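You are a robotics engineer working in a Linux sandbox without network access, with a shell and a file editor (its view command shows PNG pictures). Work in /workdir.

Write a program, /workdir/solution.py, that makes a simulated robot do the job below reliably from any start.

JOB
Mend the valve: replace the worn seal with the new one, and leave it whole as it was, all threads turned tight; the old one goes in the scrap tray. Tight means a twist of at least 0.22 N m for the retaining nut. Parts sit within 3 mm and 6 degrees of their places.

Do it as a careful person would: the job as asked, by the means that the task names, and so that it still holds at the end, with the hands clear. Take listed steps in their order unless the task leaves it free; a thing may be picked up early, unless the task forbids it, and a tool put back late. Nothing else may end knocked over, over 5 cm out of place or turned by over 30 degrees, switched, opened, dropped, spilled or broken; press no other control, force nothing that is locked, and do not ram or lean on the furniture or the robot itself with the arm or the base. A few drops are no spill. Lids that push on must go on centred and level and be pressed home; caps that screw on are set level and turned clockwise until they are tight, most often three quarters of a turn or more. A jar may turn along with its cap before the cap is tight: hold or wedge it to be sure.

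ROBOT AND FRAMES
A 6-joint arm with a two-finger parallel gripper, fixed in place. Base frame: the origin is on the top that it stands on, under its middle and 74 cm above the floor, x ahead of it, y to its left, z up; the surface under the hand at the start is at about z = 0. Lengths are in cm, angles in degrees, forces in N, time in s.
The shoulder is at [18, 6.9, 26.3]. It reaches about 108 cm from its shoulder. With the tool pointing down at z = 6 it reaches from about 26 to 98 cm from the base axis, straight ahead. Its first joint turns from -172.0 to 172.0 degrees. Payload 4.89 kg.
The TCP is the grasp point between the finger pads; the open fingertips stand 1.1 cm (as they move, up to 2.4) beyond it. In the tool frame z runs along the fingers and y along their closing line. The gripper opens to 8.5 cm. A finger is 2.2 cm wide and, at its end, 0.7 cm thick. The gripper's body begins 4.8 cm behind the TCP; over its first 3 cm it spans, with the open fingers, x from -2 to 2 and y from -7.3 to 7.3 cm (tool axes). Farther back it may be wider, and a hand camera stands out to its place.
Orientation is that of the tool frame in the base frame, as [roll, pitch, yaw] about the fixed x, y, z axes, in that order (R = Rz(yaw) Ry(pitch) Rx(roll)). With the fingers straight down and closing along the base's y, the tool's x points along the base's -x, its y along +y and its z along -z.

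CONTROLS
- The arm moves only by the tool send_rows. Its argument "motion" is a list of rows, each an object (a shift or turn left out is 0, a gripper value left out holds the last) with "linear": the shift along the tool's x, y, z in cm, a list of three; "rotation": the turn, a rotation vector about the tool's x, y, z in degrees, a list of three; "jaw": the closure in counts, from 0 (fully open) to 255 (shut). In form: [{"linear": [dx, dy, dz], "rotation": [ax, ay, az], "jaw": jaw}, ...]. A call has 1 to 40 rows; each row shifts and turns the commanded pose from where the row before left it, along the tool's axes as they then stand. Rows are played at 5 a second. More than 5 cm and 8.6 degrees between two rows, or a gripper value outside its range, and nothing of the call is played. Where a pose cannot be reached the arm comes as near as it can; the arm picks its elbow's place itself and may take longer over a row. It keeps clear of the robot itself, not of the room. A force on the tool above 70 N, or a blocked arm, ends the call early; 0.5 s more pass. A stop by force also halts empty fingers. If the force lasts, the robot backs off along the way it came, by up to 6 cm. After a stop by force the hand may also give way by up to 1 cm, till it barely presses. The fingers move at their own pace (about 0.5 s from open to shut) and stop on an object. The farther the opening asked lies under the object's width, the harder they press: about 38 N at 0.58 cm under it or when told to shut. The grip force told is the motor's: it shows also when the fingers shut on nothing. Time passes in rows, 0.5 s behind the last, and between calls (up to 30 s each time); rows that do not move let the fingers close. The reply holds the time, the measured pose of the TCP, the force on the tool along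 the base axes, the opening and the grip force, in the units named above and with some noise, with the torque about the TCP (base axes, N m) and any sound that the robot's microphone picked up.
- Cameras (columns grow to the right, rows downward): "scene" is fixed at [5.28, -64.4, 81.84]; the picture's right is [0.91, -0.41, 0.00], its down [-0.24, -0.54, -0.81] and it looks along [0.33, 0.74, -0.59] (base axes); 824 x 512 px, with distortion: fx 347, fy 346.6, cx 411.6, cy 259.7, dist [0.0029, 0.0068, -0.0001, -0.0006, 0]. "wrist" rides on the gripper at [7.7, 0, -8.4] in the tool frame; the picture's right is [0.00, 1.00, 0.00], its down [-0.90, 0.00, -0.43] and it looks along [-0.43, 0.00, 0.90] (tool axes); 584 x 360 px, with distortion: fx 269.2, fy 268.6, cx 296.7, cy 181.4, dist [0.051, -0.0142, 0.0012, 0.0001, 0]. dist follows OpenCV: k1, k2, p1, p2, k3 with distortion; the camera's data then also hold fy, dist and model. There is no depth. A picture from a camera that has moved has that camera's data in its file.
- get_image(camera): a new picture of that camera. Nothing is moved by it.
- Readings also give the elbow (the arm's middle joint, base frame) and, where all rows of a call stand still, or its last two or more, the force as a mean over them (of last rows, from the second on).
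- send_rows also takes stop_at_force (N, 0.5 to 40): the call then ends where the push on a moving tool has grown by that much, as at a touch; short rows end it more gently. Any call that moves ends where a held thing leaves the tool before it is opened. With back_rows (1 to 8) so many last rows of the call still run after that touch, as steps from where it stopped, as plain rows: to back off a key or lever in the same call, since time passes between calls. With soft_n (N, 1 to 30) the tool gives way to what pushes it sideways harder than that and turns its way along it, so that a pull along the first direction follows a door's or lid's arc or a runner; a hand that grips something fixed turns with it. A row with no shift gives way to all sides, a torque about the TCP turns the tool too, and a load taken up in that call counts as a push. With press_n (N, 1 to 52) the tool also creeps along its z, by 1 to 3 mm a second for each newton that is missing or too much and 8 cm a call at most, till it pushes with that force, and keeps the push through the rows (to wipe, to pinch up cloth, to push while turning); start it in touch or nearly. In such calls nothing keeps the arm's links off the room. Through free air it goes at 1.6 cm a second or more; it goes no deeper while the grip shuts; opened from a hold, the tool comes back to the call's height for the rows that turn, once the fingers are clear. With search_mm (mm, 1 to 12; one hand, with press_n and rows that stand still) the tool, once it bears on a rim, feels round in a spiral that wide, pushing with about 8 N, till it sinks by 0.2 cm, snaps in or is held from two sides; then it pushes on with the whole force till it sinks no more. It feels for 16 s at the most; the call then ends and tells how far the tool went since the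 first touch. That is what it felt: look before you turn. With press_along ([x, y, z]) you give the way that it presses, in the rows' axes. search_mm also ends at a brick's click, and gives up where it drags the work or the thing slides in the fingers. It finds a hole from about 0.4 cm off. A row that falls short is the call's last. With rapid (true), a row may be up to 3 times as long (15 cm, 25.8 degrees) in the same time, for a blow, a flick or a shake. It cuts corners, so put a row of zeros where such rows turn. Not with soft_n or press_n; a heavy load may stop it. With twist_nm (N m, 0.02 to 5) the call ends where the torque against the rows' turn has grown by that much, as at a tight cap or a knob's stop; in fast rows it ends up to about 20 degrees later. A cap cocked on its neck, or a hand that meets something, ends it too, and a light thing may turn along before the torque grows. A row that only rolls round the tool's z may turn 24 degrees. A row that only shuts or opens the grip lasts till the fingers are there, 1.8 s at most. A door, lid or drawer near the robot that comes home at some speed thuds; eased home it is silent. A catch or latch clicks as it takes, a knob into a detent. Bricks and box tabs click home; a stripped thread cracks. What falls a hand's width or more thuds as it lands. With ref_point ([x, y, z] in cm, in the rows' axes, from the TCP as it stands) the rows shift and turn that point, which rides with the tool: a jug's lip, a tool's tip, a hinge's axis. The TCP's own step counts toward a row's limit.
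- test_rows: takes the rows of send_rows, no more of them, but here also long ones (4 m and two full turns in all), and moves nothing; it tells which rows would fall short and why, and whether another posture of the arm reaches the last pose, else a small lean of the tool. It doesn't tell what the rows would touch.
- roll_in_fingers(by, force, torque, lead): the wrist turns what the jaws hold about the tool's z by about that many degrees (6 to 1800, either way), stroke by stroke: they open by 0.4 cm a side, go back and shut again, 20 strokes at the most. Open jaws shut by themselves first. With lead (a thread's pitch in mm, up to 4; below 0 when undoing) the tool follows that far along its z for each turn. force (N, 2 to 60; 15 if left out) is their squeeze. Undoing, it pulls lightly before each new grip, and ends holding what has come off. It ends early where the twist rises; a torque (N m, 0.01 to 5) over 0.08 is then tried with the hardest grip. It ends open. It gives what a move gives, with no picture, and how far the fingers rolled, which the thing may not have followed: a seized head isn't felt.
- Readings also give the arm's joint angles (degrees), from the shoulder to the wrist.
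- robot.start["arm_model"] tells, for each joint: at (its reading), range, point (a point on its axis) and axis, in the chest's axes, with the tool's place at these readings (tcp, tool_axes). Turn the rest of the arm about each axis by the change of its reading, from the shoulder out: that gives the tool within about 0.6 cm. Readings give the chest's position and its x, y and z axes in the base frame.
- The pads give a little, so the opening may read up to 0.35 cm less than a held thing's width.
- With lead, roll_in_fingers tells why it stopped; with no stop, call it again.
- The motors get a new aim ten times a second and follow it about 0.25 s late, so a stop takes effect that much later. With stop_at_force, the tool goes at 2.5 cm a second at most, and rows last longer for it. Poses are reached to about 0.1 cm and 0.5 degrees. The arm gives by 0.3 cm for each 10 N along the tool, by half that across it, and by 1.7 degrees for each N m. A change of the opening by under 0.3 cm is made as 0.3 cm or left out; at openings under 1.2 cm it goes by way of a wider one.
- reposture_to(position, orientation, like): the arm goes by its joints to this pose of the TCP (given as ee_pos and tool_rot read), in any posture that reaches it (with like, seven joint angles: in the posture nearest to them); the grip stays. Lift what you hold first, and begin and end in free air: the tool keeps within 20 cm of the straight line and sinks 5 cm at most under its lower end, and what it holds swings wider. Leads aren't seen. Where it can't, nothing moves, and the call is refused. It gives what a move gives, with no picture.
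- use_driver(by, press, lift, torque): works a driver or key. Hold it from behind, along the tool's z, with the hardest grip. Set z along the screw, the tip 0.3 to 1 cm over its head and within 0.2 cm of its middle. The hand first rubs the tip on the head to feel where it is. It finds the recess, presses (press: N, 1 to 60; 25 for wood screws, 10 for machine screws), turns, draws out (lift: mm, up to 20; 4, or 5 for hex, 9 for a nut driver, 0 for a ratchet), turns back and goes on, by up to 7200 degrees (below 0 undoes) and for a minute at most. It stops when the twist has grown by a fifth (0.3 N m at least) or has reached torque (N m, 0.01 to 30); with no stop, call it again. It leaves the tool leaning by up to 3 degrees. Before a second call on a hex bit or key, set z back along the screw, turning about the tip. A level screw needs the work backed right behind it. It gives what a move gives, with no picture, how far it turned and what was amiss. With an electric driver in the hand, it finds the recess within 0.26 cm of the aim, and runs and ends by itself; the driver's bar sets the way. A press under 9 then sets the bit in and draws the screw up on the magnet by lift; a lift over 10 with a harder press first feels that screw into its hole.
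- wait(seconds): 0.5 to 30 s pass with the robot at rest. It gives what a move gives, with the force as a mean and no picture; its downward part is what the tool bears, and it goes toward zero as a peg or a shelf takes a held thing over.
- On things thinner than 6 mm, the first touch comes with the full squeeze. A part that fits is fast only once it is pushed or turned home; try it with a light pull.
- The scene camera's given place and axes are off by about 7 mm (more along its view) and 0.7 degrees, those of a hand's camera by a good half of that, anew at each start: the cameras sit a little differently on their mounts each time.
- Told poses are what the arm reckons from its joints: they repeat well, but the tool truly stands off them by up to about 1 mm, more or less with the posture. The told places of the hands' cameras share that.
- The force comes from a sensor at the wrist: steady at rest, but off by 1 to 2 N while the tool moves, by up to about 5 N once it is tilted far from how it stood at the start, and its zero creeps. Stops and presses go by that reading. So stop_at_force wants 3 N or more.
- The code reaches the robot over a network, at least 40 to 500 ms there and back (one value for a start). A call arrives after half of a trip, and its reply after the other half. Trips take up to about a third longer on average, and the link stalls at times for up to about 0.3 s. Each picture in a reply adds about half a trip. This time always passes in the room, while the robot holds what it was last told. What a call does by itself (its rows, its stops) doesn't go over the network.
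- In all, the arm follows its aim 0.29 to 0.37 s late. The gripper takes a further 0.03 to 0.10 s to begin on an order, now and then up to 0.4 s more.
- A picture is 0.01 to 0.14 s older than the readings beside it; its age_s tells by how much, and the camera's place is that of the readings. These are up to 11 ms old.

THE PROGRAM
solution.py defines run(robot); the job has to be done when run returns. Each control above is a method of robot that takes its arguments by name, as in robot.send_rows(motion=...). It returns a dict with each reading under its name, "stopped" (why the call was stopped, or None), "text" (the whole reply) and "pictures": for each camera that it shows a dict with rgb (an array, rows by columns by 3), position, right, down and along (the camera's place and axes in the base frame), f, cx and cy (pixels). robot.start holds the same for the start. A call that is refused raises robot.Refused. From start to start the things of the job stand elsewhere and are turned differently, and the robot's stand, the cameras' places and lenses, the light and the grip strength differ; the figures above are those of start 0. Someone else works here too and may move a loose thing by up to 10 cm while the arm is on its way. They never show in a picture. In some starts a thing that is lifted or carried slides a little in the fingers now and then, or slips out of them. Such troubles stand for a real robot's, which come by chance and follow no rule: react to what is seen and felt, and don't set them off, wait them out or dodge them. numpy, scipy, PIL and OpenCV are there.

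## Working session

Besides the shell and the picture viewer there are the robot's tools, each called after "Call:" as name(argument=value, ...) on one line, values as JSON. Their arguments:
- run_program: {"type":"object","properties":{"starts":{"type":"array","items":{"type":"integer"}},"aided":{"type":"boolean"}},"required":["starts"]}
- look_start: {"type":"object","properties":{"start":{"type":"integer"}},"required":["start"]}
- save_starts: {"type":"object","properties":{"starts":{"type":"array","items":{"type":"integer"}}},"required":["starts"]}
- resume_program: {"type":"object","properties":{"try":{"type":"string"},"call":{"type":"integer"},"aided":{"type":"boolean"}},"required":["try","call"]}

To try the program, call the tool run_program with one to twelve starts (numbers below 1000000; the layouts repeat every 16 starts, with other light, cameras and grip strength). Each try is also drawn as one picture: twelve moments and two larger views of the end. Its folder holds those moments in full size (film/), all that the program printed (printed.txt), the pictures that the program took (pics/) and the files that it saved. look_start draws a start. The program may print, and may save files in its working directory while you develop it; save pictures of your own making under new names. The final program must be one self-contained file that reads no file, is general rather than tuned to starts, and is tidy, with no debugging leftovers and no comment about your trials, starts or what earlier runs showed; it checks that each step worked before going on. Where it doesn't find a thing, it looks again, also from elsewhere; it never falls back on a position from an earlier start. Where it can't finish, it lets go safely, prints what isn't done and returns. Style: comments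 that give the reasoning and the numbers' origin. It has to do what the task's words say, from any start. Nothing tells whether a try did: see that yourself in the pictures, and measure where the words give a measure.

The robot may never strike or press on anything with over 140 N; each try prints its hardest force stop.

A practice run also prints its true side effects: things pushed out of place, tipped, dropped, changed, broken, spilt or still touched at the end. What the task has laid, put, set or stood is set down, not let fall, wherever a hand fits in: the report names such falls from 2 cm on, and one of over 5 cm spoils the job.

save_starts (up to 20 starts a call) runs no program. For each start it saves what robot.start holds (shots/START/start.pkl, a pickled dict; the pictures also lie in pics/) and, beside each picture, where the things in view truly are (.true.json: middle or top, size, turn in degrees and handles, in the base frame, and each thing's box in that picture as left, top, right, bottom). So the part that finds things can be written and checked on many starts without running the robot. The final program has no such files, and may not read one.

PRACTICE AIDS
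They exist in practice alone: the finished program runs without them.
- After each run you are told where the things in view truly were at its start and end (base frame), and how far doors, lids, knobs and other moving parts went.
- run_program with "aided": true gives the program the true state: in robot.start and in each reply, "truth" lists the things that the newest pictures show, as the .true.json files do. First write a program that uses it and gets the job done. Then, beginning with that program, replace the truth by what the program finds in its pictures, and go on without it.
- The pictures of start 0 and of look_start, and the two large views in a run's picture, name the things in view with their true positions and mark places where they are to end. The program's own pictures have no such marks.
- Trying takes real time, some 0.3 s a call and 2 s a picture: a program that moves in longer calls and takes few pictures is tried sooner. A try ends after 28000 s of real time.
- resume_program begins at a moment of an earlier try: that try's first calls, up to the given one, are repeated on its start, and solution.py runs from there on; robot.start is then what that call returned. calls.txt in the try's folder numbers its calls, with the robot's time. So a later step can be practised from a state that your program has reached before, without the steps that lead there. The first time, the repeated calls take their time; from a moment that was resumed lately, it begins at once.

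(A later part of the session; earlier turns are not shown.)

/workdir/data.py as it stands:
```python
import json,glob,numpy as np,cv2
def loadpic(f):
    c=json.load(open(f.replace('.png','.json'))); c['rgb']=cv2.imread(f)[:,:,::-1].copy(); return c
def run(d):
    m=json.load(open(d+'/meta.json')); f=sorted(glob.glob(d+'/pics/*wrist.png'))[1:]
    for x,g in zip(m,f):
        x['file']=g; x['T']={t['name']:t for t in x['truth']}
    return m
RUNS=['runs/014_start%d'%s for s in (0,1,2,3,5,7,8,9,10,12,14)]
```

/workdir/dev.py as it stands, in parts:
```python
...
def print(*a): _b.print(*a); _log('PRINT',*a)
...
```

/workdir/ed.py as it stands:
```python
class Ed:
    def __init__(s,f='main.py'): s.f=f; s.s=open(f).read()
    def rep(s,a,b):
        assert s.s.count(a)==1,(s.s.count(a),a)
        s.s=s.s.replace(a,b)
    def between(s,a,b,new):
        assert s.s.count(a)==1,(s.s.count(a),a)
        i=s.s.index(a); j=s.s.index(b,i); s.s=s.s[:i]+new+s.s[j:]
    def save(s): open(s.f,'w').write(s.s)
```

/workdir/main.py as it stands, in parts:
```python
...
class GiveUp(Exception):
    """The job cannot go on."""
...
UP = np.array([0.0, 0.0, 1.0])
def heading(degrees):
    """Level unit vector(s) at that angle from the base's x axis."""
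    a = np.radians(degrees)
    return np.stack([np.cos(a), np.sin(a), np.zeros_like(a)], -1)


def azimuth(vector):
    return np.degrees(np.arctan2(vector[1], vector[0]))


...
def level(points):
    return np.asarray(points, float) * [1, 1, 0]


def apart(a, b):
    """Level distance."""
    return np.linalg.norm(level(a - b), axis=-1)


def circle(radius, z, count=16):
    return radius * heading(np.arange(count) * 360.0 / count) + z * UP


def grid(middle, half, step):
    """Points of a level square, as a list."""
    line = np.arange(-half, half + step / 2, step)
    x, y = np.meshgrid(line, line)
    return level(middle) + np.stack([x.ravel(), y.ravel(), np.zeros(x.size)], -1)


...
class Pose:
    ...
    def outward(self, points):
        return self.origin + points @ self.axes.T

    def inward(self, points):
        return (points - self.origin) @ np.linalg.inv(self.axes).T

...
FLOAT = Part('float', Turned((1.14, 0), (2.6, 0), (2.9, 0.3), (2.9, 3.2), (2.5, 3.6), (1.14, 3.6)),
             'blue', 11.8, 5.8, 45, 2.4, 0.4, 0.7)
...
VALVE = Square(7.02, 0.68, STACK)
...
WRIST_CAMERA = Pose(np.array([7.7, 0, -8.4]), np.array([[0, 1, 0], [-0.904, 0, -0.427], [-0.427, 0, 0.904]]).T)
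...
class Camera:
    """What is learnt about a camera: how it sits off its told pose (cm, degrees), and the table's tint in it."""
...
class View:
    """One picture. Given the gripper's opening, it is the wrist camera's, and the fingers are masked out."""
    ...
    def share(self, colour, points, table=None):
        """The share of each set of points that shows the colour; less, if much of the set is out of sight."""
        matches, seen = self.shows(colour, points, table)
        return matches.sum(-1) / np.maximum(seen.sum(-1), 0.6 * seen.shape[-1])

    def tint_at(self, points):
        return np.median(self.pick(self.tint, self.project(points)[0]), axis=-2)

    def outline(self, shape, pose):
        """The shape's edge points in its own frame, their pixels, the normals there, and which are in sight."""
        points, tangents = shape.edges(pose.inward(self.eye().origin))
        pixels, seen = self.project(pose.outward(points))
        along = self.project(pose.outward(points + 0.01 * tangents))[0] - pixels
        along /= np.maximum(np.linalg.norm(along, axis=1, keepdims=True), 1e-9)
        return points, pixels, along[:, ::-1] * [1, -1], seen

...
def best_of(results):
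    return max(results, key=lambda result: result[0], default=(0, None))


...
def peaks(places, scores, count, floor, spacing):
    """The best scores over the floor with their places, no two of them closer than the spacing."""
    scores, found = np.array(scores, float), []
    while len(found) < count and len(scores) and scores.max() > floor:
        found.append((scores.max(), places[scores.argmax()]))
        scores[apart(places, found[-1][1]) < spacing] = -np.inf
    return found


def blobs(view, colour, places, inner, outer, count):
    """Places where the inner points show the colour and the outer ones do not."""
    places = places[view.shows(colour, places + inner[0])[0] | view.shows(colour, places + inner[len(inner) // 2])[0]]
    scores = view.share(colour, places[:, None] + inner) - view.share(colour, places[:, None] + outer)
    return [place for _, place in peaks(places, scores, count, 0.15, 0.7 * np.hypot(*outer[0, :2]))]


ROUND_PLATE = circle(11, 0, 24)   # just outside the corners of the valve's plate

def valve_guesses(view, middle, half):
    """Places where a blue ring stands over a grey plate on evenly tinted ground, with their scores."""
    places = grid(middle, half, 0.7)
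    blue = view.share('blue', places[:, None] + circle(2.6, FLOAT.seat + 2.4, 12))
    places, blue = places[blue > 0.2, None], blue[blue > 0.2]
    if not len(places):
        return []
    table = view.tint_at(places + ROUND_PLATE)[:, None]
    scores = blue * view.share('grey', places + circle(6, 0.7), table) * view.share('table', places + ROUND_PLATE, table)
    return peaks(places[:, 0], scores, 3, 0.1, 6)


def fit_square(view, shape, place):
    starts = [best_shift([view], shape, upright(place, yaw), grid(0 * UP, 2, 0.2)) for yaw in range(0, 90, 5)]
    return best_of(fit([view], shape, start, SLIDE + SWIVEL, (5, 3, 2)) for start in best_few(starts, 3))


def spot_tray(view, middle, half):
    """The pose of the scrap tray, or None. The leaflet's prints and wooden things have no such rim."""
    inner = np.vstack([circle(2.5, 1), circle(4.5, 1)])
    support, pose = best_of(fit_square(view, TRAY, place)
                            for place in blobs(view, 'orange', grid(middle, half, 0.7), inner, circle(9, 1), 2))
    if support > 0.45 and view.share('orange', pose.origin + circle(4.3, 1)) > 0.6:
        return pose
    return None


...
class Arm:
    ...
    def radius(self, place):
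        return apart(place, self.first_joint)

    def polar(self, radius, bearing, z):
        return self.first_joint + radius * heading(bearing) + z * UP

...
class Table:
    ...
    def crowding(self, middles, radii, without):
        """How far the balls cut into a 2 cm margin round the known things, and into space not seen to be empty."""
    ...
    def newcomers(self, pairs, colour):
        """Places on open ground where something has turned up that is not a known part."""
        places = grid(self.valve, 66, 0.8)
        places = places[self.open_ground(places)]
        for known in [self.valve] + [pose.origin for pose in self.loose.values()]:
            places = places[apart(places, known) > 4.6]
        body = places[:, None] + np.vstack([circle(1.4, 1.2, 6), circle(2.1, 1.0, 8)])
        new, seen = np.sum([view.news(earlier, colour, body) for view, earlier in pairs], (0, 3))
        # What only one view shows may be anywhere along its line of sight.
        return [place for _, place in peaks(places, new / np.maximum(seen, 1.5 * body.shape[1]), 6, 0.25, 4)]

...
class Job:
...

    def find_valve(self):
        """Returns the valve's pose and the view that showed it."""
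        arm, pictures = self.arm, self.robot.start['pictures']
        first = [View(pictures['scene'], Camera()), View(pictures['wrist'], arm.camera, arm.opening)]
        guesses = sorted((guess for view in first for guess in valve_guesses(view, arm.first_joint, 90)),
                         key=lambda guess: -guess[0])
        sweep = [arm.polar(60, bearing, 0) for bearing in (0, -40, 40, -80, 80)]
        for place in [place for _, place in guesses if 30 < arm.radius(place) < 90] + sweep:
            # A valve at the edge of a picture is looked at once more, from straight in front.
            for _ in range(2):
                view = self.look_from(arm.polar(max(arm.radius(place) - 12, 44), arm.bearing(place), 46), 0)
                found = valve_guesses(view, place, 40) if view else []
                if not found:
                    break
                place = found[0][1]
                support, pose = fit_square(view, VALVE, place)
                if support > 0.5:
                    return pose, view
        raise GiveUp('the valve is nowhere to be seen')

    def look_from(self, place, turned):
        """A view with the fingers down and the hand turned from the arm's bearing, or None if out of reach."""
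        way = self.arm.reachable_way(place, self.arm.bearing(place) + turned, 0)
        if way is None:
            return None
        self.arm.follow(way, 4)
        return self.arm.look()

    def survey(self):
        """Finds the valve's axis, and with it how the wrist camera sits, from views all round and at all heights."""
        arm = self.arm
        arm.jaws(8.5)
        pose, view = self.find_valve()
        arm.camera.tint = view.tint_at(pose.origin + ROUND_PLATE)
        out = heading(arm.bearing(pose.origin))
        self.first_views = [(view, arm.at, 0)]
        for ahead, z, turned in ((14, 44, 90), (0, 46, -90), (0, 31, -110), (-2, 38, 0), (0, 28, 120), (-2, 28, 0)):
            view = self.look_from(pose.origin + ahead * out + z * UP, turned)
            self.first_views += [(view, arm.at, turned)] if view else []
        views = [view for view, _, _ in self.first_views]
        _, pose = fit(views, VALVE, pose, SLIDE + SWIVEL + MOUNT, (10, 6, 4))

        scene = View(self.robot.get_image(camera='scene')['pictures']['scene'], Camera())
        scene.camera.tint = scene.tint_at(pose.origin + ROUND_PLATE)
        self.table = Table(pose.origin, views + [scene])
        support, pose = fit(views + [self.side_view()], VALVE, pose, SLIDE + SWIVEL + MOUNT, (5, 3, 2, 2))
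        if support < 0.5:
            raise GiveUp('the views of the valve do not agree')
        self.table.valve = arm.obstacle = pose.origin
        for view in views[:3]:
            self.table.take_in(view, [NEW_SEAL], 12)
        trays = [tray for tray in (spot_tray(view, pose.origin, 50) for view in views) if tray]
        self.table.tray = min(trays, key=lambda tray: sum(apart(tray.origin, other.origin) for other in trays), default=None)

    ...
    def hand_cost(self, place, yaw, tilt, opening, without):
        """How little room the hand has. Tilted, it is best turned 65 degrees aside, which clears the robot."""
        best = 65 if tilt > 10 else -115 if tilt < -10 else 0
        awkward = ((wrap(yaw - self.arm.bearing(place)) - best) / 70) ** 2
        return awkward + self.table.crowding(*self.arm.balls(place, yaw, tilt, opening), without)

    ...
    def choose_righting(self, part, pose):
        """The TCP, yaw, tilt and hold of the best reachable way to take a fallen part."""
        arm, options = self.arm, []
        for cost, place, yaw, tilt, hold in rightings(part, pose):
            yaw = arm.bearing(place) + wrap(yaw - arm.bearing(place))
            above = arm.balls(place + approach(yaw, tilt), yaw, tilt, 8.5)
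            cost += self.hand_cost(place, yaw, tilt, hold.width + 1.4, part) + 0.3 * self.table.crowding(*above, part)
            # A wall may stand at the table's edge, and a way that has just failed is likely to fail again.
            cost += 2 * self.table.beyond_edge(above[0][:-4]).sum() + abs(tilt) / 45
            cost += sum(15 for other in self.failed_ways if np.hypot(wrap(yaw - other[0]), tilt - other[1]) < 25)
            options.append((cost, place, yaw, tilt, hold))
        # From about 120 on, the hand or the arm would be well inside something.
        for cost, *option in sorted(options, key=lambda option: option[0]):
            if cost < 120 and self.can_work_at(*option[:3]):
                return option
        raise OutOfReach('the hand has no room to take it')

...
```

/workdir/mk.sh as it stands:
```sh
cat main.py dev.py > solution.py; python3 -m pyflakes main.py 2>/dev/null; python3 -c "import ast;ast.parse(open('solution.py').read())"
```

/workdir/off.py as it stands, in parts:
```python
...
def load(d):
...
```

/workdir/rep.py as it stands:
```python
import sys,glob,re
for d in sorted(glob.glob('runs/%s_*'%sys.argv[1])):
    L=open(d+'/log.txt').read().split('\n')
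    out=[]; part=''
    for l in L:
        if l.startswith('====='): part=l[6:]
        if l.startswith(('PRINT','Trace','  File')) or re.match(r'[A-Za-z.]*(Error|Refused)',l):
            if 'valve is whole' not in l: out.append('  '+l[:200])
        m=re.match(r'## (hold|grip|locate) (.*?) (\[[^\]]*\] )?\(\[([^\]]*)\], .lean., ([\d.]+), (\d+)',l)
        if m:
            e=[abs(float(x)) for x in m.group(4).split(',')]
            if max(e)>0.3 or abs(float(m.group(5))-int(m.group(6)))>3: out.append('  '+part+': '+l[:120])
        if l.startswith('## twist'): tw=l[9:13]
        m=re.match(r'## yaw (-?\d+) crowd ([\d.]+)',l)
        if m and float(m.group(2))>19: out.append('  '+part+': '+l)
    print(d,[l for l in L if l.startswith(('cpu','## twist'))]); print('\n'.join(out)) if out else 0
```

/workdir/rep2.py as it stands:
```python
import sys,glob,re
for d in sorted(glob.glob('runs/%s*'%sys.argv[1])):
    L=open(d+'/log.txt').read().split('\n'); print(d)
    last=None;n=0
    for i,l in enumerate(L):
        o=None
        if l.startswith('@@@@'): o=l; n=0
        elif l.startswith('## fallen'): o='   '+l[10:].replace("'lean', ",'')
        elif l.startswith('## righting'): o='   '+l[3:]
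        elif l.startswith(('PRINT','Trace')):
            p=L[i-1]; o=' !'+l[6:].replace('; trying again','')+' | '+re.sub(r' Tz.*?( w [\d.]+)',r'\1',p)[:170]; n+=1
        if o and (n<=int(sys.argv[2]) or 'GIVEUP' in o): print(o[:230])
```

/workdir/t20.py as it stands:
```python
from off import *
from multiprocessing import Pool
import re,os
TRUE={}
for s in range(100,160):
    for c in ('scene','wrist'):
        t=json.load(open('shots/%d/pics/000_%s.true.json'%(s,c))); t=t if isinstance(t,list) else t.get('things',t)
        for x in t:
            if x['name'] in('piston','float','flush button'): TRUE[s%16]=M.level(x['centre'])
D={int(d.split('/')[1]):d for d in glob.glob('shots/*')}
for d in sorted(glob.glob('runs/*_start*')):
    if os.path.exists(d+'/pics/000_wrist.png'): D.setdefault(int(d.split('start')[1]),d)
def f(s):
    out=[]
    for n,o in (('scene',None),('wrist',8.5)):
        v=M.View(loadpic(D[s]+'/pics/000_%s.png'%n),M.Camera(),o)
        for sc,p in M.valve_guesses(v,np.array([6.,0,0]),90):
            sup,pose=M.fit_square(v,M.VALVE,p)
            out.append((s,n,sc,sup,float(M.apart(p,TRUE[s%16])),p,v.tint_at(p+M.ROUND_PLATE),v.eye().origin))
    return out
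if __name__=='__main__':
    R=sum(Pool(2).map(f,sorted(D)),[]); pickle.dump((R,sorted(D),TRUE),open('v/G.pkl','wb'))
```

```bash
cd /workdir && cat > e5.py <<'E'
from ed import Ed
e=Ed()
e.between('def valve_guesses(view, middle, half):','def fit_square','''def valve_guesses(view, middle, half):
    """Places where a blue ring stands over a grey plate on evenly tinted ground."""
    places = grid(middle, half, 0.7)
    blue = view.share('blue', places[:, None] + circle(2.6, FLOAT.seat + 2.4, 12))
    places, blue = places[blue > 0.2, None], blue[blue > 0.2]
    if not len(places):
        return []
    table = view.tint_at(places + ROUND_PLATE)[:, None]
    scores = blue * view.share('grey', places + circle(6, 0.7), table) * view.share('table', places + ROUND_PLATE, table)
    return peaks(places[:, 0], scores, 5, 0.1, 6)


''')
e.rep('''def spot_tray(view, middle, half):''','''def spot_valve(views, middle, half):
    """The valve's pose, or None. Blue bins and the arm's own blue caps match no more than 0.4 of its outline."""
    support, pose = best_of(fit_square(view, VALVE, place) for view in views for place in valve_guesses(view, middle, half))
    return pose if support > 0.5 else None


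def spot_tray(view, middle, half):''')
e.rep('''    """The best scores over the floor with their places, no two of them closer than the spacing."""''','''    """The places with the best scores over the floor, no two of them closer than the spacing."""''')
e.rep('''        found.append((scores.max(), places[scores.argmax()]))
        scores[apart(places, found[-1][1]) < spacing] = -np.inf
''','''        found.append(places[scores.argmax()])
        scores[apart(places, found[-1]) < spacing] = -np.inf
''')
e.rep('''    return [place for _, place in peaks(places, scores, count, 0.15, 0.7 * np.hypot(*outer[0, :2]))]''','''    return peaks(places, scores, count, 0.15, 0.7 * np.hypot(*outer[0, :2]))''')
e.rep('''        return [place for _, place in peaks(places, new / np.maximum(seen, 1.5 * body.shape[1]), 6, 0.25, 4)]''','''        return peaks(places, new / np.maximum(seen, 1.5 * body.shape[1]), 6, 0.25, 4)''')
e.between('    def find_valve(self):','    def look_from(self, place, turned):','''    def overviews(self):
        """Pairs of views by both cameras: those of the start, then new ones with the arm in other places."""
        arm, pictures = self.arm, self.robot.start['pictures']
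        scene = View(pictures['scene'], Camera())
        yield scene, View(pictures['wrist'], arm.camera, arm.opening)
        # The hand starts over the table and keeps over it, since a wall may stand anywhere else.
        table = scene.tint_at(level(arm.at) + circle(15, 0))
        for bearing in arm.bearing(arm.at) + np.array([0, -25, 25, -50, 50, -75, 75]):
            place = arm.polar(48, bearing, 0)
            if scene.share('table', place + circle(15, 0), table) > 0.6:
                view = self.look_from(place + 46 * UP, 0)
                yield filter(None, (self.scene_view(), view))

    def find_valve(self):
        """Returns the valve's pose and a view of it from straight in front."""
        arm = self.arm
        for views in self.overviews():
            pose = spot_valve(views, arm.first_joint, 90)
            view = pose and self.look_from(arm.polar(max(arm.radius(pose.origin) - 12, 44), arm.bearing(pose.origin), 46), 0)
            pose = view and spot_valve([view], pose.origin, 15)
            if pose:
                return pose, view
        raise GiveUp('the valve is nowhere to be seen')

    def scene_view(self):
        return View(self.robot.get_image(camera='scene')['pictures']['scene'], Camera())

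''')
e.rep('''        scene = View(self.robot.get_image(camera='scene')['pictures']['scene'], Camera())
        scene.camera''','''        scene = self.scene_view()
        scene.camera''')
e.save()
E
python3 e5.py && cat > t21.py <<'E'
from off import *
from t20 import D,TRUE
from multiprocessing import Pool
def f(s):
    d=D[s]; sc=M.View(loadpic(d+'/pics/000_scene.png'),M.Camera()); w=M.View(loadpic(d+'/pics/000_wrist.png'),M.Camera(),8.5)
    p=M.spot_valve([sc,w],np.array([6.,0,0]),90)
    at=w.told.outward(M.WRIST_CAMERA.inward(np.zeros(3)))
    fj=M.level(pickle.load(open('shots/%d/start.pkl'%(s%16),'rb'))['arm_model']['point'][0])
    table=sc.tint_at(M.level(at)+M.circle(15,0)); b0=M.azimuth(at-fj)
    ok=[round(b0+b-M.azimuth(TRUE[s%16]-fj)) for b in (0,-25,25,-50,50,-75,75) if sc.share('table',fj+48*M.heading(b0+b)+M.circle(15,0),table)>0.6]
    return s,p and round(float(M.apart(p.origin,TRUE[s%16])),1),ok
if __name__=='__main__':
    R=Pool(2).map(f,sorted(D)); print([(s,e) for s,e,_ in R if e is None or e>2]); print([(s,o) for s,_,o in R if 100<=s<116]); print('none',[s for s,_,o in R if not o])
E
OMP_NUM_THREADS=1 OPENBLAS_NUM_THREADS=1 timeout 570 python3 t21.py; python3 rep2.py 029 8 | grep -v " 0 None\| 0\.[0-4][0-9]* (" | cut -c1-200
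```

```text
[(41, 2.1), (65, 2.2), (139, 2.9)]
[(100, []), (101, [41, 66]), (102, [-49, -74, -99, -124]), (103, []), (104, [26, 1, 51, -24]), (105, [-27, -2]), (106, [49, 24, 74]), (107, [-12, 38, 63]), (108, [-49, -24, 1]), (109, [-16]), (110, [7, 32]), (111, [-37, -12, 13]), (112, [-7, 43, -32]), (113, [-12, -37, 13, 38, 63]), (114, []), (115, [1, -24])]
none [3, 7, 12, 14, 19, 20, 23, 29, 30, 31, 49, 51, 69, 100, 103, 114, 124, 131, 132, 136, 139]
runs/029_start72
@@@@ DROP flush button [5.0, 4.0, 0.0] 28 22
   flush button 3 [73.0, 26.0, 0.0] 0.81 ([0.03, 0.16, 0.0], 0.0, 0)
@@@@ GOT flush button 0
@@@@ DROP retaining nut [6.0, -0.0, 0.0] 28 -4
   retaining nut 3 [70.0, 29.0, 0.0] 0.53 ([-114.36, -11.23, 74.05], 84.0, 90)
   retaining nut 2 [60.0, 12.0, 0.0] 0.59 ([-123.04, -27.81, 74.63], 105.0, 90)
   retaining nut 2 [60.0, 12.0, 0.0] 0.63 ([-123.15, -27.62, 74.69], 101.0, 90)
 !GIVEUP retaining nut the retaining nut is nowhere to be seen | 283 look ['look_from', 'look']
@@@@ DROP float [4.0, 8.0, 0.0] 28 -1
   float 3 [81.0, 31.0, 0.0] 0.8 ([0.04, 0.14, -0.11], 91.0, 90)
   righting [81.18, 29.75, 3.33] turned 91 tilt 45 -> -46 goal 0 cost 5.2
   float 3 [64.0, -1.0, 0.0] 1.0 ([0.08, 0.09, -0.09], 0.0, 0)
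@@@@ GOT float 0
@@@@ DROP piston [-18.0, 5.0, 0.0] 9 -57
   piston 3 [44.0, 19.0, 0.0] 0.75 ([0.03, 0.08, -0.07], 93.0, 93)
   righting [44.88, 18.95, 3.57] turned 111 tilt 30 -> -63 goal 0 cost 8.5
   piston 3 [38.0, 26.0, 0.0] 0.85 ([0.03, 0.12, -0.12], 0.0, 0)
@@@@ GOT piston 0
@@@@ DROP worn seal [13.0, -8.0, 0.0] 15 -77
   worn seal 3 [81.0, 2.0, 0.0] 0.72 ([0.08, 0.08, -0.16], 170.0, 169)
   righting [80.01, 2.39, 2.93] turned -130 tilt -45 -> -52 goal -180 cost 18.2
 !worn seal: the fingers did not close on it | 541 grip/jaws 1178.5 [79.99, 2.32, 3.09] F [-0.5, 1.6, -1.9] w 6.68   
   worn seal 3 [80.0, 3.0, 0.0] 0.73 ([0.11, 0.03, -0.14], 169.0, 168)
   righting [80.01, 3.13, 3.06] turned 42 tilt 30 -> 38 goal -180 cost 30.3
 !worn seal: the fingers did not close on it | 589 grip/jaws 1253.1 [79.96, 3.16, 3.05] F [-1.0, 0.6, 0.3] w 6.64   
   worn seal 3 [80.0, 3.0, 0.0] 0.74 ([0.05, 0.1, -0.11], 169.0, 168)
   righting [80.31, 3.51, 3.11] turned -84 tilt -30 -> -41 goal -180 cost 34.8
 !worn seal: the hand met something | 618 scrap/take_fallen 1320.0 [80.55, 2.39, 3.92] F [0.0, 1.1, -1.9] w 7.08   stopped in row 35: the force on the tool changed b
   worn seal 3 [80.0, 4.0, 0.0] 0.74 ([0.12, 0.08, -0.13], 169.0, 168)
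   righting [80.31, 4.18, 3.09] turned 86 tilt 30 -> 40 goal -180 cost 32.6
 !worn seal: the hand met something | 640 scrap/take_fallen 1377.2 [80.41, 2.78, 4.16] F [0.7, 1.3, 3.4] w 7.12   stopped in row 36: the force on the tool changed b
   worn seal 3 [80.0, 5.0, 0.0] 0.7 ([0.04, 0.13, -0.14], 169.0, 168)
   righting [80.22, 4.35, 2.93] turned -105 tilt -45 -> -55 goal -180 cost 38.3
 !worn seal: the fingers did not close on it | 663 grip/jaws 1444.5 [80.15, 4.2, 2.95] F [0.3, 2.0, -0.4] w 6.4   
   worn seal 3 [80.0, 5.0, 0.0] 0.73 ([0.11, 0.08, -0.14], 169.0, 168)
   righting [79.74, 4.85, 3.05] turned -153 tilt -30 -> -36 goal -180 cost 45.9
 !worn seal: it slipped out of the fingers | 690 take_fallen/go 1514.3 [80.33, 4.54, 4.77] F [-0.9, 1.0, -2.2] w 5.08 ([0.8, 0.4, -2.0], 166)  stopped in row 4: the held thing left the tool; th
   worn seal 3 [80.0, 5.0, 0.0] 0.62 ([0.12, 0.06, -0.24], 144.0, 141)
   righting [80.85, 5.92, 3.05] turned -84 tilt 45 -> 10 goal -180 cost 24.3
@@@@ GOT worn seal 180
@@@@ DROP new seal [19.0, -5.0, 0.0] 13 -99
   new seal 3 [75.0, 16.0, 0.0] 0.94 ([0.08, 0.14, -0.16], 0.0, 0)
@@@@ GOT new seal 0
runs/029_start73
@@@@ DROP flush button [1.0, -5.0, 0.0] 28 19
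   flush button 2 [50.0, 2.0, 0.0] 0.58 ([-196.0, 22.58, 74.93], 76.0, 0)
   flush button 2 [55.0, 8.0, 0.0] 0.5 ([-192.34, 26.75, 74.82], 86.0, 0)
   flush button 2 [55.0, 8.0, 0.0] 0.56 ([-192.2, 26.68, 74.87], 82.0, 0)
   flush button 2 [50.0, 2.0, 0.0] 0.58 ([-196.28, 22.5, 75.61], 76.0, 0)
 !GIVEUP flush button the flush button is nowhere to be seen | 155 look ['look_from', 'look']
@@@@ DROP retaining nut [2.0, -5.0, 0.0] 28 11
   retaining nut 3 [70.0, -1.0, 0.0] 0.89 ([0.04, -0.06, -0.14], 0.0, 0)
@@@@ GOT retaining nut 0
@@@@ DROP float [5.0, -4.0, 0.0] 28 -1
   float 3 [67.0, 15.0, 0.0] 0.93 ([-0.04, -0.07, -0.18], 145.0, 33)
   righting [66.26, 14.83, 4.02] turned -40 tilt 0 -> -56 goal -90 cost 17.2
   float 3 [62.0, -9.0, 0.0] 0.75 ([0.09, -0.0, -0.09], 88.0, 90)
   righting [61.57, -9.56, 3.34] turned 44 tilt 45 -> 43 goal 90 cost 1.1
   float 3 [62.0, -9.0, 0.0] 0.78 ([0.03, -0.07, -0.07], 90.0, 90)
   righting [61.35, -9.63, 3.36] turned -145 tilt -45 -> 45 goal 0 cost 0.5
   float 3 [62.0, -9.0, 0.0] 0.95 ([0.01, -0.06, -0.1], 0.0, 0)
@@@@ GOT float 0
@@@@ DROP piston [21.0, -0.0, 0.0] 13 -110
   piston 3 [72.0, 10.0, 0.0] 0.87 ([0.03, -0.1, -0.07], 0.0, 0)
   righting [70.13, 10.3, 3.9] turned 21 tilt 0 -> 0 goal 0 cost 20.4
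   piston 3 [52.0, -13.0, 0.0] 0.78 ([0.02, -0.08, -0.12], 0.0, 0)
@@@@ GOT piston 0
@@@@ DROP worn seal [17.0, 2.0, 0.0] 11 -43
   worn seal 3 [66.0, 8.0, 0.0] 0.56 ([-0.04, -0.03, -0.1], 30.0, 30)
   righting [67.32, 8.22, 4.22] turned 20 tilt -45 -> -15 goal 0 cost 19.1
@@@@ GOT worn seal 0
@@@@ DROP new seal [11.0, 3.0, 0.0] 13 -81
   new seal 3 [58.0, 4.0, 0.0] 0.8 ([0.04, -0.06, -0.03], 17.0, 15)
   righting [58.62, 4.61, 3.56] turned 25 tilt -45 -> -31 goal 0 cost 13.4
   new seal 3 [40.0, -13.0, 0.0] 0.89 ([0.03, 0.01, -0.17], 0.0, 0)
@@@@ GOT new seal 0
runs/029_start74
 !ack (most recent call last): | 3 find_valve/look_from 7.0 [60.82, 16.92, 44.83] F [-2.3, -2.3, 1.6] w 8.53   stopped in row 23: the force on the tool passed it
runs/029_start86
@@@@ DROP flush button [3.0, -5.0, 0.0] 28 8
   flush button 2 [28.0, 37.0, 0.0] 0.58 ([-109.59, 105.05, 74.5], 87.0, 47)
   flush button 2 [26.0, 45.0, 0.0] 0.63 ([-110.72, 110.38, 74.49], 82.0, 47)
   flush button 2 [28.0, 37.0, 0.0] 0.57 ([-109.61, 105.06, 74.55], 87.0, 47)
   flush button 2 [26.0, 45.0, 0.0] 0.56 ([-110.67, 110.34, 74.47], 81.0, 47)
 !GIVEUP flush button the flush button is nowhere to be seen | 233 look ['look_from', 'look']
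@@@@ DROP retaining nut [4.0, -2.0, 0.0] 28 -25
   retaining nut 3 [37.0, 48.0, 0.0] 0.89 ([0.04, -0.0, -0.21], 180.0, 180)
   righting [36.26, 48.08, 2.46] turned -103 tilt 30 -> -60 goal -90 cost 8.9
   retaining nut 3 [37.0, 68.0, 0.0] 0.82 ([0.05, -0.04, -0.05], 90.0, 90)
   righting [36.85, 67.76, 3.42] turned -136 tilt 0 -> -60 goal -30 cost 5.5
   retaining nut 3 [39.0, 70.0, 0.0] 0.97 ([0.06, 0.01, -0.12], 0.0, 0)
@@@@ GOT retaining nut 0
@@@@ DROP float [8.0, -2.0, 0.0] 28 -8
   float 3 [44.0, 31.0, 0.0] 1.01 ([0.03, -0.08, -0.07], 0.0, 0)
@@@@ GOT float 0
@@@@ DROP piston [3.0, 6.0, 0.0] 28 -1
   piston 3 [49.0, 82.0, 0.0] 0.83 ([0.14, -0.06, -0.0], 94.0, 93)
   righting [48.68, 81.29, 3.64] turned -44 tilt 30 -> 34 goal 90 cost 3.8
   piston 3 [57.0, 38.0, 0.0] 0.92 ([0.07, -0.0, -0.03], 93.0, 93)
   righting [59.89, 39.92, 3.45] turned -102 tilt 45 -> -48 goal 0 cost 22.9
   piston 3 [53.0, 34.0, 0.0] 0.86 ([0.01, -0.04, -0.07], 0.0, 0)
@@@@ GOT piston 0
@@@@ DROP worn seal [3.0, 3.0, 0.0] 28 -5
   worn seal 3 [17.0, 58.0, 0.0] 0.7 ([0.09, -0.05, -0.02], 0.0, 0)
@@@@ GOT worn seal 0
@@@@ DROP new seal [-3.0, -8.0, 0.0] 28 0
   new seal 3 [30.0, 34.0, 0.0] 0.96 ([0.08, 0.0, -0.05], 180.0, 180)
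   righting [31.04, 33.94, 2.33] turned 81 tilt 45 -> -65 goal -70 cost 13.1
   new seal 3 [37.0, 22.0, 0.0] 0.9 ([0.09, 0.0, -0.11], 0.0, 0)
@@@@ GOT new seal 0
```

```bash
cd /workdir && cat > e6.py <<'E'
from ed import Ed
e=Ed()
e.between('''        for bearing in arm.bearing(arm.at) + np.array([0, -25''','    def find_valve(self):','''        places = [arm.polar(48, arm.bearing(arm.at) + side, 0) for side in (-30, 30, -60, 60)]
        places = [level(arm.at)] + [place for place in places if scene.share('table', place + circle(15, 0), table) > 0.6]
        for place, turned in product(places, (-70, 70)):
            view = self.look_from(place + 46 * UP, turned)
            yield filter(None, (self.scene_view(), view))

''')
e.rep('''            cost += self.hand_cost(place, yaw, tilt, hold.width + 1.4, part) + 0.3 * self.table.crowding(*above, part)
''','''            cost += max(self.hand_cost(place, yaw, tilt, hold.width + gap, part) for gap in (0, 1.4))
            cost += 0.3 * self.table.crowding(*above, part)
''')
e.save()
E
python3 e6.py && sh mk.sh && python3 -c "import solution" && sed -i 's/float(m.group(2))>19/float(m.group(2))>32/' rep.py
```

```text
(no output)
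```

Call:
run_program(starts=[74,75,76,77,78,79,88,89,90,102,118,134], aided=true)

```text
start 74: the program ran to its end; ended at 871 s after 284 calls; force stops 0; side effects: none; picture: runs/033_start74/film.png
truly, at the start (base frame, cm): new seal middle [48.6, -40.3, 0.8], turned 173.0 degrees; piston middle [40.2, -30.5, 9.2], turned -45.0 degrees; float middle [40.2, -30.5, 13.6], turned -45.0 degrees; retaining nut middle [40.2, -30.5, 16.7], turned -45.0 degrees; flush button middle [40.2, -30.5, 20.0], turned -45.0 degrees; worn seal middle [40.2, -30.5, 5.8], turned -45.0 degrees; valve scrap top [62.6, -51.2, 0.4], turned -67.0 degrees
truly, at the end (base frame, cm): new seal middle [40.1, -30.7, 5.8], turned -165.0 degrees; piston middle [40.2, -30.5, 9.2], turned -25.0 degrees; float middle [40.2, -30.6, 13.6], turned -44.0 degrees; retaining nut middle [40.2, -30.5, 16.7], turned -2.0 degrees; flush button middle [40.2, -30.5, 20.0], turned -35.0 degrees; worn seal middle [62.6, -51.2, 1.2], turned -44.0 degrees; valve scrap top [62.6, -51.2, 0.4], turned -67.0 degrees; leaflet middle [56.0, -6.6, 13.3], turned -53.0 degrees
The valve is whole on its new seal, the nut is tight, and the worn seal lies in the scrap tray.

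start 75: the program ran to its end; ended at 32 s after 21 calls; force stops 0; side effects: none; picture: runs/033_start75/film.png
truly, at the start (base frame, cm): new seal middle [69.0, 13.8, 0.8], turned -11.0 degrees; piston middle [55.0, 6.8, 9.2], turned 0.0 degrees; float middle [55.0, 6.8, 13.6], turned 0.0 degrees; retaining nut middle [55.0, 6.8, 16.7], turned 0.0 degrees; flush button middle [55.0, 6.8, 20.0], turned 0.0 degrees; worn seal middle [55.0, 6.8, 5.8], turned 0.0 degrees; valve scrap top [84.2, 6.5, 0.4], turned -30.0 degrees
truly, at the end (base frame, cm): new seal middle [69.0, 13.8, 0.8], turned -11.0 degrees; piston middle [55.0, 6.8, 9.2], turned 0.0 degrees; float middle [55.0, 6.8, 13.6], turned 0.0 degrees; retaining nut middle [55.0, 6.8, 16.7], turned 0.0 degrees; flush button middle [55.0, 6.8, 20.0], turned 0.0 degrees; worn seal middle [55.0, 6.8, 5.8], turned 0.0 degrees; valve scrap top [84.2, 6.5, 0.4], turned -30.0 degrees
Stopped: the valve is nowhere to be seen. Not done: find the valve; take off the flush button; take off the retaining nut; take off the float; take off the piston; lay the worn seal in the scrap tray; put on the new seal; put on the piston; put on the float; put on the retaining nut; tighten the retaining nut; put on the flush button.

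start 76: the program ran to its end; ended at 806 s after 308 calls; force stops 0; side effects: none; picture: runs/033_start76/film.png
truly, at the start (base frame, cm): new seal middle [75.6, -2.1, 0.8], turned 150.0 degrees; piston middle [60.0, -8.2, 9.2], turned 0.0 degrees; float middle [60.0, -8.2, 13.6], turned 0.0 degrees; retaining nut middle [60.0, -8.2, 16.7], turned 0.0 degrees; flush button middle [60.0, -8.2, 20.0], turned 0.0 degrees; worn seal middle [60.0, -8.2, 5.8], turned 0.0 degrees; valve scrap top [78.8, -19.1, 0.4], turned -56.0 degrees; leaflet middle [64.9, 18.2, 13.3], turned -9.0 degrees
truly, at the end (base frame, cm): new seal middle [60.0, -8.2, 5.8], turned 142.0 degrees; piston middle [60.0, -8.2, 9.2], turned 15.0 degrees; float middle [59.9, -8.2, 13.6], turned 12.0 degrees; retaining nut middle [60.0, -8.2, 16.7], turned 58.0 degrees; flush button middle [60.0, -8.2, 20.0], turned 0.0 degrees; worn seal middle [78.8, -18.9, 1.2], turned -1.0 degrees; valve scrap top [78.9, -19.1, 0.4], turned -56.0 degrees; leaflet middle [64.9, 18.2, 13.3], turned -9.0 degrees
The valve is whole on its new seal, the nut is tight, and the worn seal lies in the scrap tray.

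start 77: the program ran to its end; ended at 1017 s after 387 calls; force stops 0; side effects: valve piston on the floor; picture: runs/033_start77/film.png
truly, at the start (base frame, cm): new seal middle [67.7, -9.1, 0.8], turned -92.0 degrees; piston middle [55.0, -8.2, 9.2], turned 0.0 degrees; float middle [55.0, -8.2, 13.6], turned 0.0 degrees; retaining nut middle [55.0, -8.2, 16.7], turned 0.0 degrees; flush button middle [55.0, -8.2, 20.0], turned 0.0 degrees; worn seal middle [55.0, -8.2, 5.8], turned 0.0 degrees; valve scrap top [80.8, -16.1, 0.4], turned 33.0 degrees; leaflet middle [57.2, 19.5, 13.3], turned 12.0 degrees
truly, at the end (base frame, cm): new seal middle [55.0, -8.2, 5.8], turned -117.0 degrees; float middle [52.9, -28.3, 1.8], turned -42.0 degrees; retaining nut middle [79.0, -0.2, 1.4], turned 11.0 degrees; flush button middle [89.1, -31.1, 1.3], turned -25.0 degrees; worn seal middle [80.7, -16.0, 1.2], turned 27.0 degrees; valve scrap top [80.8, -16.1, 0.4], turned 33.0 degrees; leaflet middle [57.2, 19.5, 13.3], turned 12.0 degrees
flush button: it slipped out of the fingers; trying again
piston: it slipped out of the fingers; trying again
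Stopped: the piston is nowhere to be seen. Not done: put on the piston; put on the float; put on the retaining nut; tighten the retaining nut; put on the flush button.

start 78: the program ran to its end; ended at 898 s after 271 calls; force stops 0; side effects: none; picture: runs/033_start78/film.png
truly, at the start (base frame, cm): new seal middle [71.4, -4.8, 0.8], turned -20.0 degrees; piston middle [55.0, -8.2, 9.2], turned 0.0 degrees; float middle [55.0, -8.2, 13.6], turned 0.0 degrees; retaining nut middle [55.0, -8.2, 16.7], turned 0.0 degrees; flush button middle [55.0, -8.2, 20.0], turned 0.0 degrees; worn seal middle [55.0, -8.2, 5.8], turned 0.0 degrees; valve scrap top [74.8, -17.1, 0.4], turned -159.0 degrees; leaflet middle [66.2, 16.2, 13.3], turned 8.0 degrees; scrap tray middle [74.8, -17.1, 1.1], turned -159.0 degrees
truly, at the end (base frame, cm): new seal middle [55.0, -8.2, 5.8], turned -45.0 degrees; piston middle [55.0, -8.2, 9.2], turned 1.0 degrees; float middle [55.0, -8.3, 13.6], turned 0.0 degrees; retaining nut middle [55.0, -8.2, 16.8], turned 52.0 degrees; flush button middle [55.0, -8.2, 20.0], turned 1.0 degrees; worn seal middle [74.6, -16.9, 1.2], turned 55.0 degrees; valve scrap top [74.8, -17.1, 0.4], turned -159.0 degrees
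The valve is whole on its new seal, the nut is tight, and the worn seal lies in the scrap tray.

start 79: the program ran to its end; ended at 922 s after 264 calls; force stops 0; side effects: none; picture: runs/033_start79/film.png
truly, at the start (base frame, cm): new seal middle [72.8, 0.3, 0.8], turned -104.0 degrees; piston middle [55.0, 1.8, 9.2], turned 0.0 degrees; float middle [55.0, 1.8, 13.6], turned 0.0 degrees; retaining nut middle [55.0, 1.8, 16.7], turned 0.0 degrees; flush button middle [55.0, 1.8, 20.0], turned 0.0 degrees; worn seal middle [55.0, 1.8, 5.8], turned 0.0 degrees; valve scrap top [90.3, -2.1, 0.4], turned -21.0 degrees
truly, at the end (base frame, cm): new seal middle [55.0, 1.8, 5.8], turned -81.0 degrees; piston middle [54.9, 1.8, 9.2], turned -37.0 degrees; float middle [55.0, 1.8, 13.6], turned -10.0 degrees; retaining nut middle [55.0, 1.8, 16.8], turned 59.0 degrees; flush button middle [55.0, 1.8, 20.0], turned 9.0 degrees; worn seal middle [90.3, -2.1, 1.2], turned 11.0 degrees; valve scrap top [90.3, -2.1, 0.4], turned -21.0 degrees
The valve is whole on its new seal, the nut is tight, and the worn seal lies in the scrap tray.

start 88: the program ran to its end; ended at 621 s after 221 calls; force stops 0; side effects: valve nut on the floor; picture: runs/033_start88/film.png
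truly, at the start (base frame, cm): new seal middle [74.3, 20.4, 0.8], turned -92.0 degrees; piston middle [60.0, 16.8, 9.2], turned 0.0 degrees; float middle [60.0, 16.8, 13.6], turned 0.0 degrees; retaining nut middle [60.0, 16.8, 16.7], turned 0.0 degrees; flush button middle [60.0, 16.8, 20.0], turned 0.0 degrees; worn seal middle [60.0, 16.8, 5.8], turned 0.0 degrees; valve scrap top [77.9, 6.2, 0.4], turned 88.0 degrees
truly, at the end (base frame, cm): new seal middle [74.3, 20.4, 0.8], turned -92.0 degrees; piston middle [60.0, 16.8, 9.2], turned 0.0 degrees; float middle [60.0, 16.8, 13.6], turned 0.0 degrees; retaining nut middle [-190.8, 34.4, -71.6], turned 5.0 degrees; flush button middle [53.9, 2.8, 1.3], turned -5.0 degrees; worn seal middle [60.0, 16.8, 5.8], turned 0.0 degrees; valve scrap top [77.9, 6.2, 0.4], turned 88.0 degrees
retaining nut: it slipped out of the fingers; trying again
Stopped: the retaining nut is nowhere to be seen. Not done: take off the retaining nut; take off the float; take off the piston; lay the worn seal in the scrap tray; put on the new seal; put on the piston; put on the float; put on the retaining nut; tighten the retaining nut; put on the flush button.

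start 89: the program ran to its end; ended at 813 s after 290 calls; force stops 0; side effects: none; picture: runs/033_start89/film.png
truly, at the start (base frame, cm): new seal middle [77.9, -1.6, 0.8], turned 90.0 degrees; piston middle [50.0, 6.8, 9.2], turned 0.0 degrees; float middle [50.0, 6.8, 13.6], turned 0.0 degrees; retaining nut middle [50.0, 6.8, 16.7], turned 0.0 degrees; flush button middle [50.0, 6.8, 20.0], turned 0.0 degrees; worn seal middle [50.0, 6.8, 5.8], turned 0.0 degrees; valve scrap top [67.6, 11.2, 0.4], turned -132.0 degrees; leaflet middle [54.1, 41.1, 13.3], turned -4.0 degrees
truly, at the end (base frame, cm): new seal middle [50.0, 6.8, 5.8], turned 60.0 degrees; piston middle [50.0, 6.9, 9.2], turned 11.0 degrees; float middle [50.1, 6.8, 13.6], turned 100.0 degrees; retaining nut middle [50.0, 6.8, 16.8], turned 34.0 degrees; flush button middle [50.0, 6.8, 20.0], turned 0.0 degrees; worn seal middle [67.5, 11.2, 1.2], turned 48.0 degrees; valve scrap top [67.6, 11.2, 0.4], turned -132.0 degrees
The valve is whole on its new seal, the nut is tight, and the worn seal lies in the scrap tray.

start 90: the program ran to its end; ended at 825 s after 291 calls; force stops 0; side effects: none; picture: runs/033_start90/film.png
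truly, at the start (base frame, cm): new seal middle [48.6, -40.3, 0.8], turned 173.0 degrees; piston middle [40.2, -30.5, 9.2], turned -45.0 degrees; float middle [40.2, -30.5, 13.6], turned -45.0 degrees; retaining nut middle [40.2, -30.5, 16.7], turned -45.0 degrees; flush button middle [40.2, -30.5, 20.0], turned -45.0 degrees; worn seal middle [40.2, -30.5, 5.8], turned -45.0 degrees; valve scrap top [62.6, -51.2, 0.4], turned -67.0 degrees
truly, at the end (base frame, cm): new seal middle [40.2, -30.5, 5.8], turned 66.0 degrees; piston middle [40.1, -30.7, 9.2], turned -46.0 degrees; float middle [40.2, -30.5, 13.6], turned -46.0 degrees; retaining nut middle [40.2, -30.5, 16.7], turned -5.0 degrees; flush button middle [40.2, -30.5, 20.0], turned -25.0 degrees; worn seal middle [62.7, -51.2, 1.2], turned -99.0 degrees; valve scrap top [62.6, -51.2, 0.4], turned -67.0 degrees; leaflet middle [56.0, -6.6, 13.3], turned -53.0 degrees
The valve is whole on its new seal, the nut is tight, and the worn seal lies in the scrap tray.

start 102: the program ran to its end; ended at 883 s after 293 calls; force stops 0; side effects: none; picture: runs/033_start102/film.png
truly, at the start (base frame, cm): new seal middle [29.4, 52.2, 0.8], turned 117.0 degrees; piston middle [23.5, 40.2, 9.2], turned 45.0 degrees; float middle [23.5, 40.2, 13.6], turned 45.0 degrees; retaining nut middle [23.5, 40.2, 16.7], turned 45.0 degrees; flush button middle [23.5, 40.2, 20.0], turned 45.0 degrees; worn seal middle [23.5, 40.2, 5.8], turned 45.0 degrees; valve scrap top [49.7, 53.5, 0.4], turned 50.0 degrees
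truly, at the end (base frame, cm): new seal middle [23.5, 40.2, 5.8], turned 58.0 degrees; piston middle [23.4, 40.2, 9.2], turned 155.0 degrees; float middle [23.5, 40.1, 13.6], turned -125.0 degrees; retaining nut middle [23.5, 40.2, 16.8], turned 101.0 degrees; flush button middle [23.5, 40.2, 20.0], turned 45.0 degrees; worn seal middle [49.7, 53.6, 1.2], turned 80.0 degrees; valve scrap top [49.7, 53.5, 0.4], turned 50.0 degrees; scrap tray middle [49.7, 53.5, 1.1], turned 50.0 degrees; leaflet middle [4.0, 64.8, 13.3], turned 30.0 degrees
The valve is whole on its new seal, the nut is tight, and the worn seal lies in the scrap tray.

start 118: the program ran to its end; ended at 907 s after 281 calls; force stops 0; side effects: none; picture: runs/033_start118/film.png
truly, at the start (base frame, cm): new seal middle [29.4, 52.2, 0.8], turned 117.0 degrees; piston middle [23.5, 40.2, 9.2], turned 45.0 degrees; float middle [23.5, 40.2, 13.6], turned 45.0 degrees; retaining nut middle [23.5, 40.2, 16.7], turned 45.0 degrees; flush button middle [23.5, 40.2, 20.0], turned 45.0 degrees; worn seal middle [23.5, 40.2, 5.8], turned 45.0 degrees; valve scrap top [49.7, 53.5, 0.4], turned 50.0 degrees
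truly, at the end (base frame, cm): new seal middle [23.5, 40.2, 5.8], turned -80.0 degrees; piston middle [23.5, 40.2, 9.2], turned 96.0 degrees; float middle [23.5, 40.2, 13.6], turned 44.0 degrees; retaining nut middle [23.5, 40.2, 16.8], turned 119.0 degrees; flush button middle [23.5, 40.2, 20.0], turned 44.0 degrees; worn seal middle [49.6, 53.7, 1.2], turned 20.0 degrees; valve scrap top [49.7, 53.5, 0.4], turned 50.0 degrees; scrap tray middle [49.7, 53.5, 1.1], turned 50.0 degrees; leaflet middle [4.0, 64.8, 13.3], turned 30.0 degrees
retaining nut: the fingers did not close on it; trying again
The valve is whole on its new seal, the nut is tight, and the worn seal lies in the scrap tray.

start 134: the program ran to its end; ended at 870 s after 271 calls; force stops 0; side effects: none; picture: runs/033_start134/film.png
truly, at the start (base frame, cm): new seal middle [29.4, 52.2, 0.8], turned 117.0 degrees; piston middle [23.5, 40.2, 9.2], turned 45.0 degrees; float middle [23.5, 40.2, 13.6], turned 45.0 degrees; retaining nut middle [23.5, 40.2, 16.7], turned 45.0 degrees; flush button middle [23.5, 40.2, 20.0], turned 45.0 degrees; worn seal middle [23.5, 40.2, 5.8], turned 45.0 degrees; valve scrap top [49.7, 53.5, 0.4], turned 50.0 degrees
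truly, at the end (base frame, cm): new seal middle [23.5, 40.1, 5.8], turned -61.0 degrees; piston middle [23.5, 40.2, 9.2], turned -175.0 degrees; float middle [23.4, 40.1, 13.6], turned 62.0 degrees; retaining nut middle [23.5, 40.2, 16.7], turned 73.0 degrees; flush button middle [23.5, 40.2, 20.0], turned 45.0 degrees; scrap tray middle [49.7, 53.5, 1.1], turned 50.0 degrees; leaflet middle [4.0, 64.8, 13.3], turned 30.0 degrees
The valve is whole on its new seal, the nut is tight, and the worn seal lies in the scrap tray.
```

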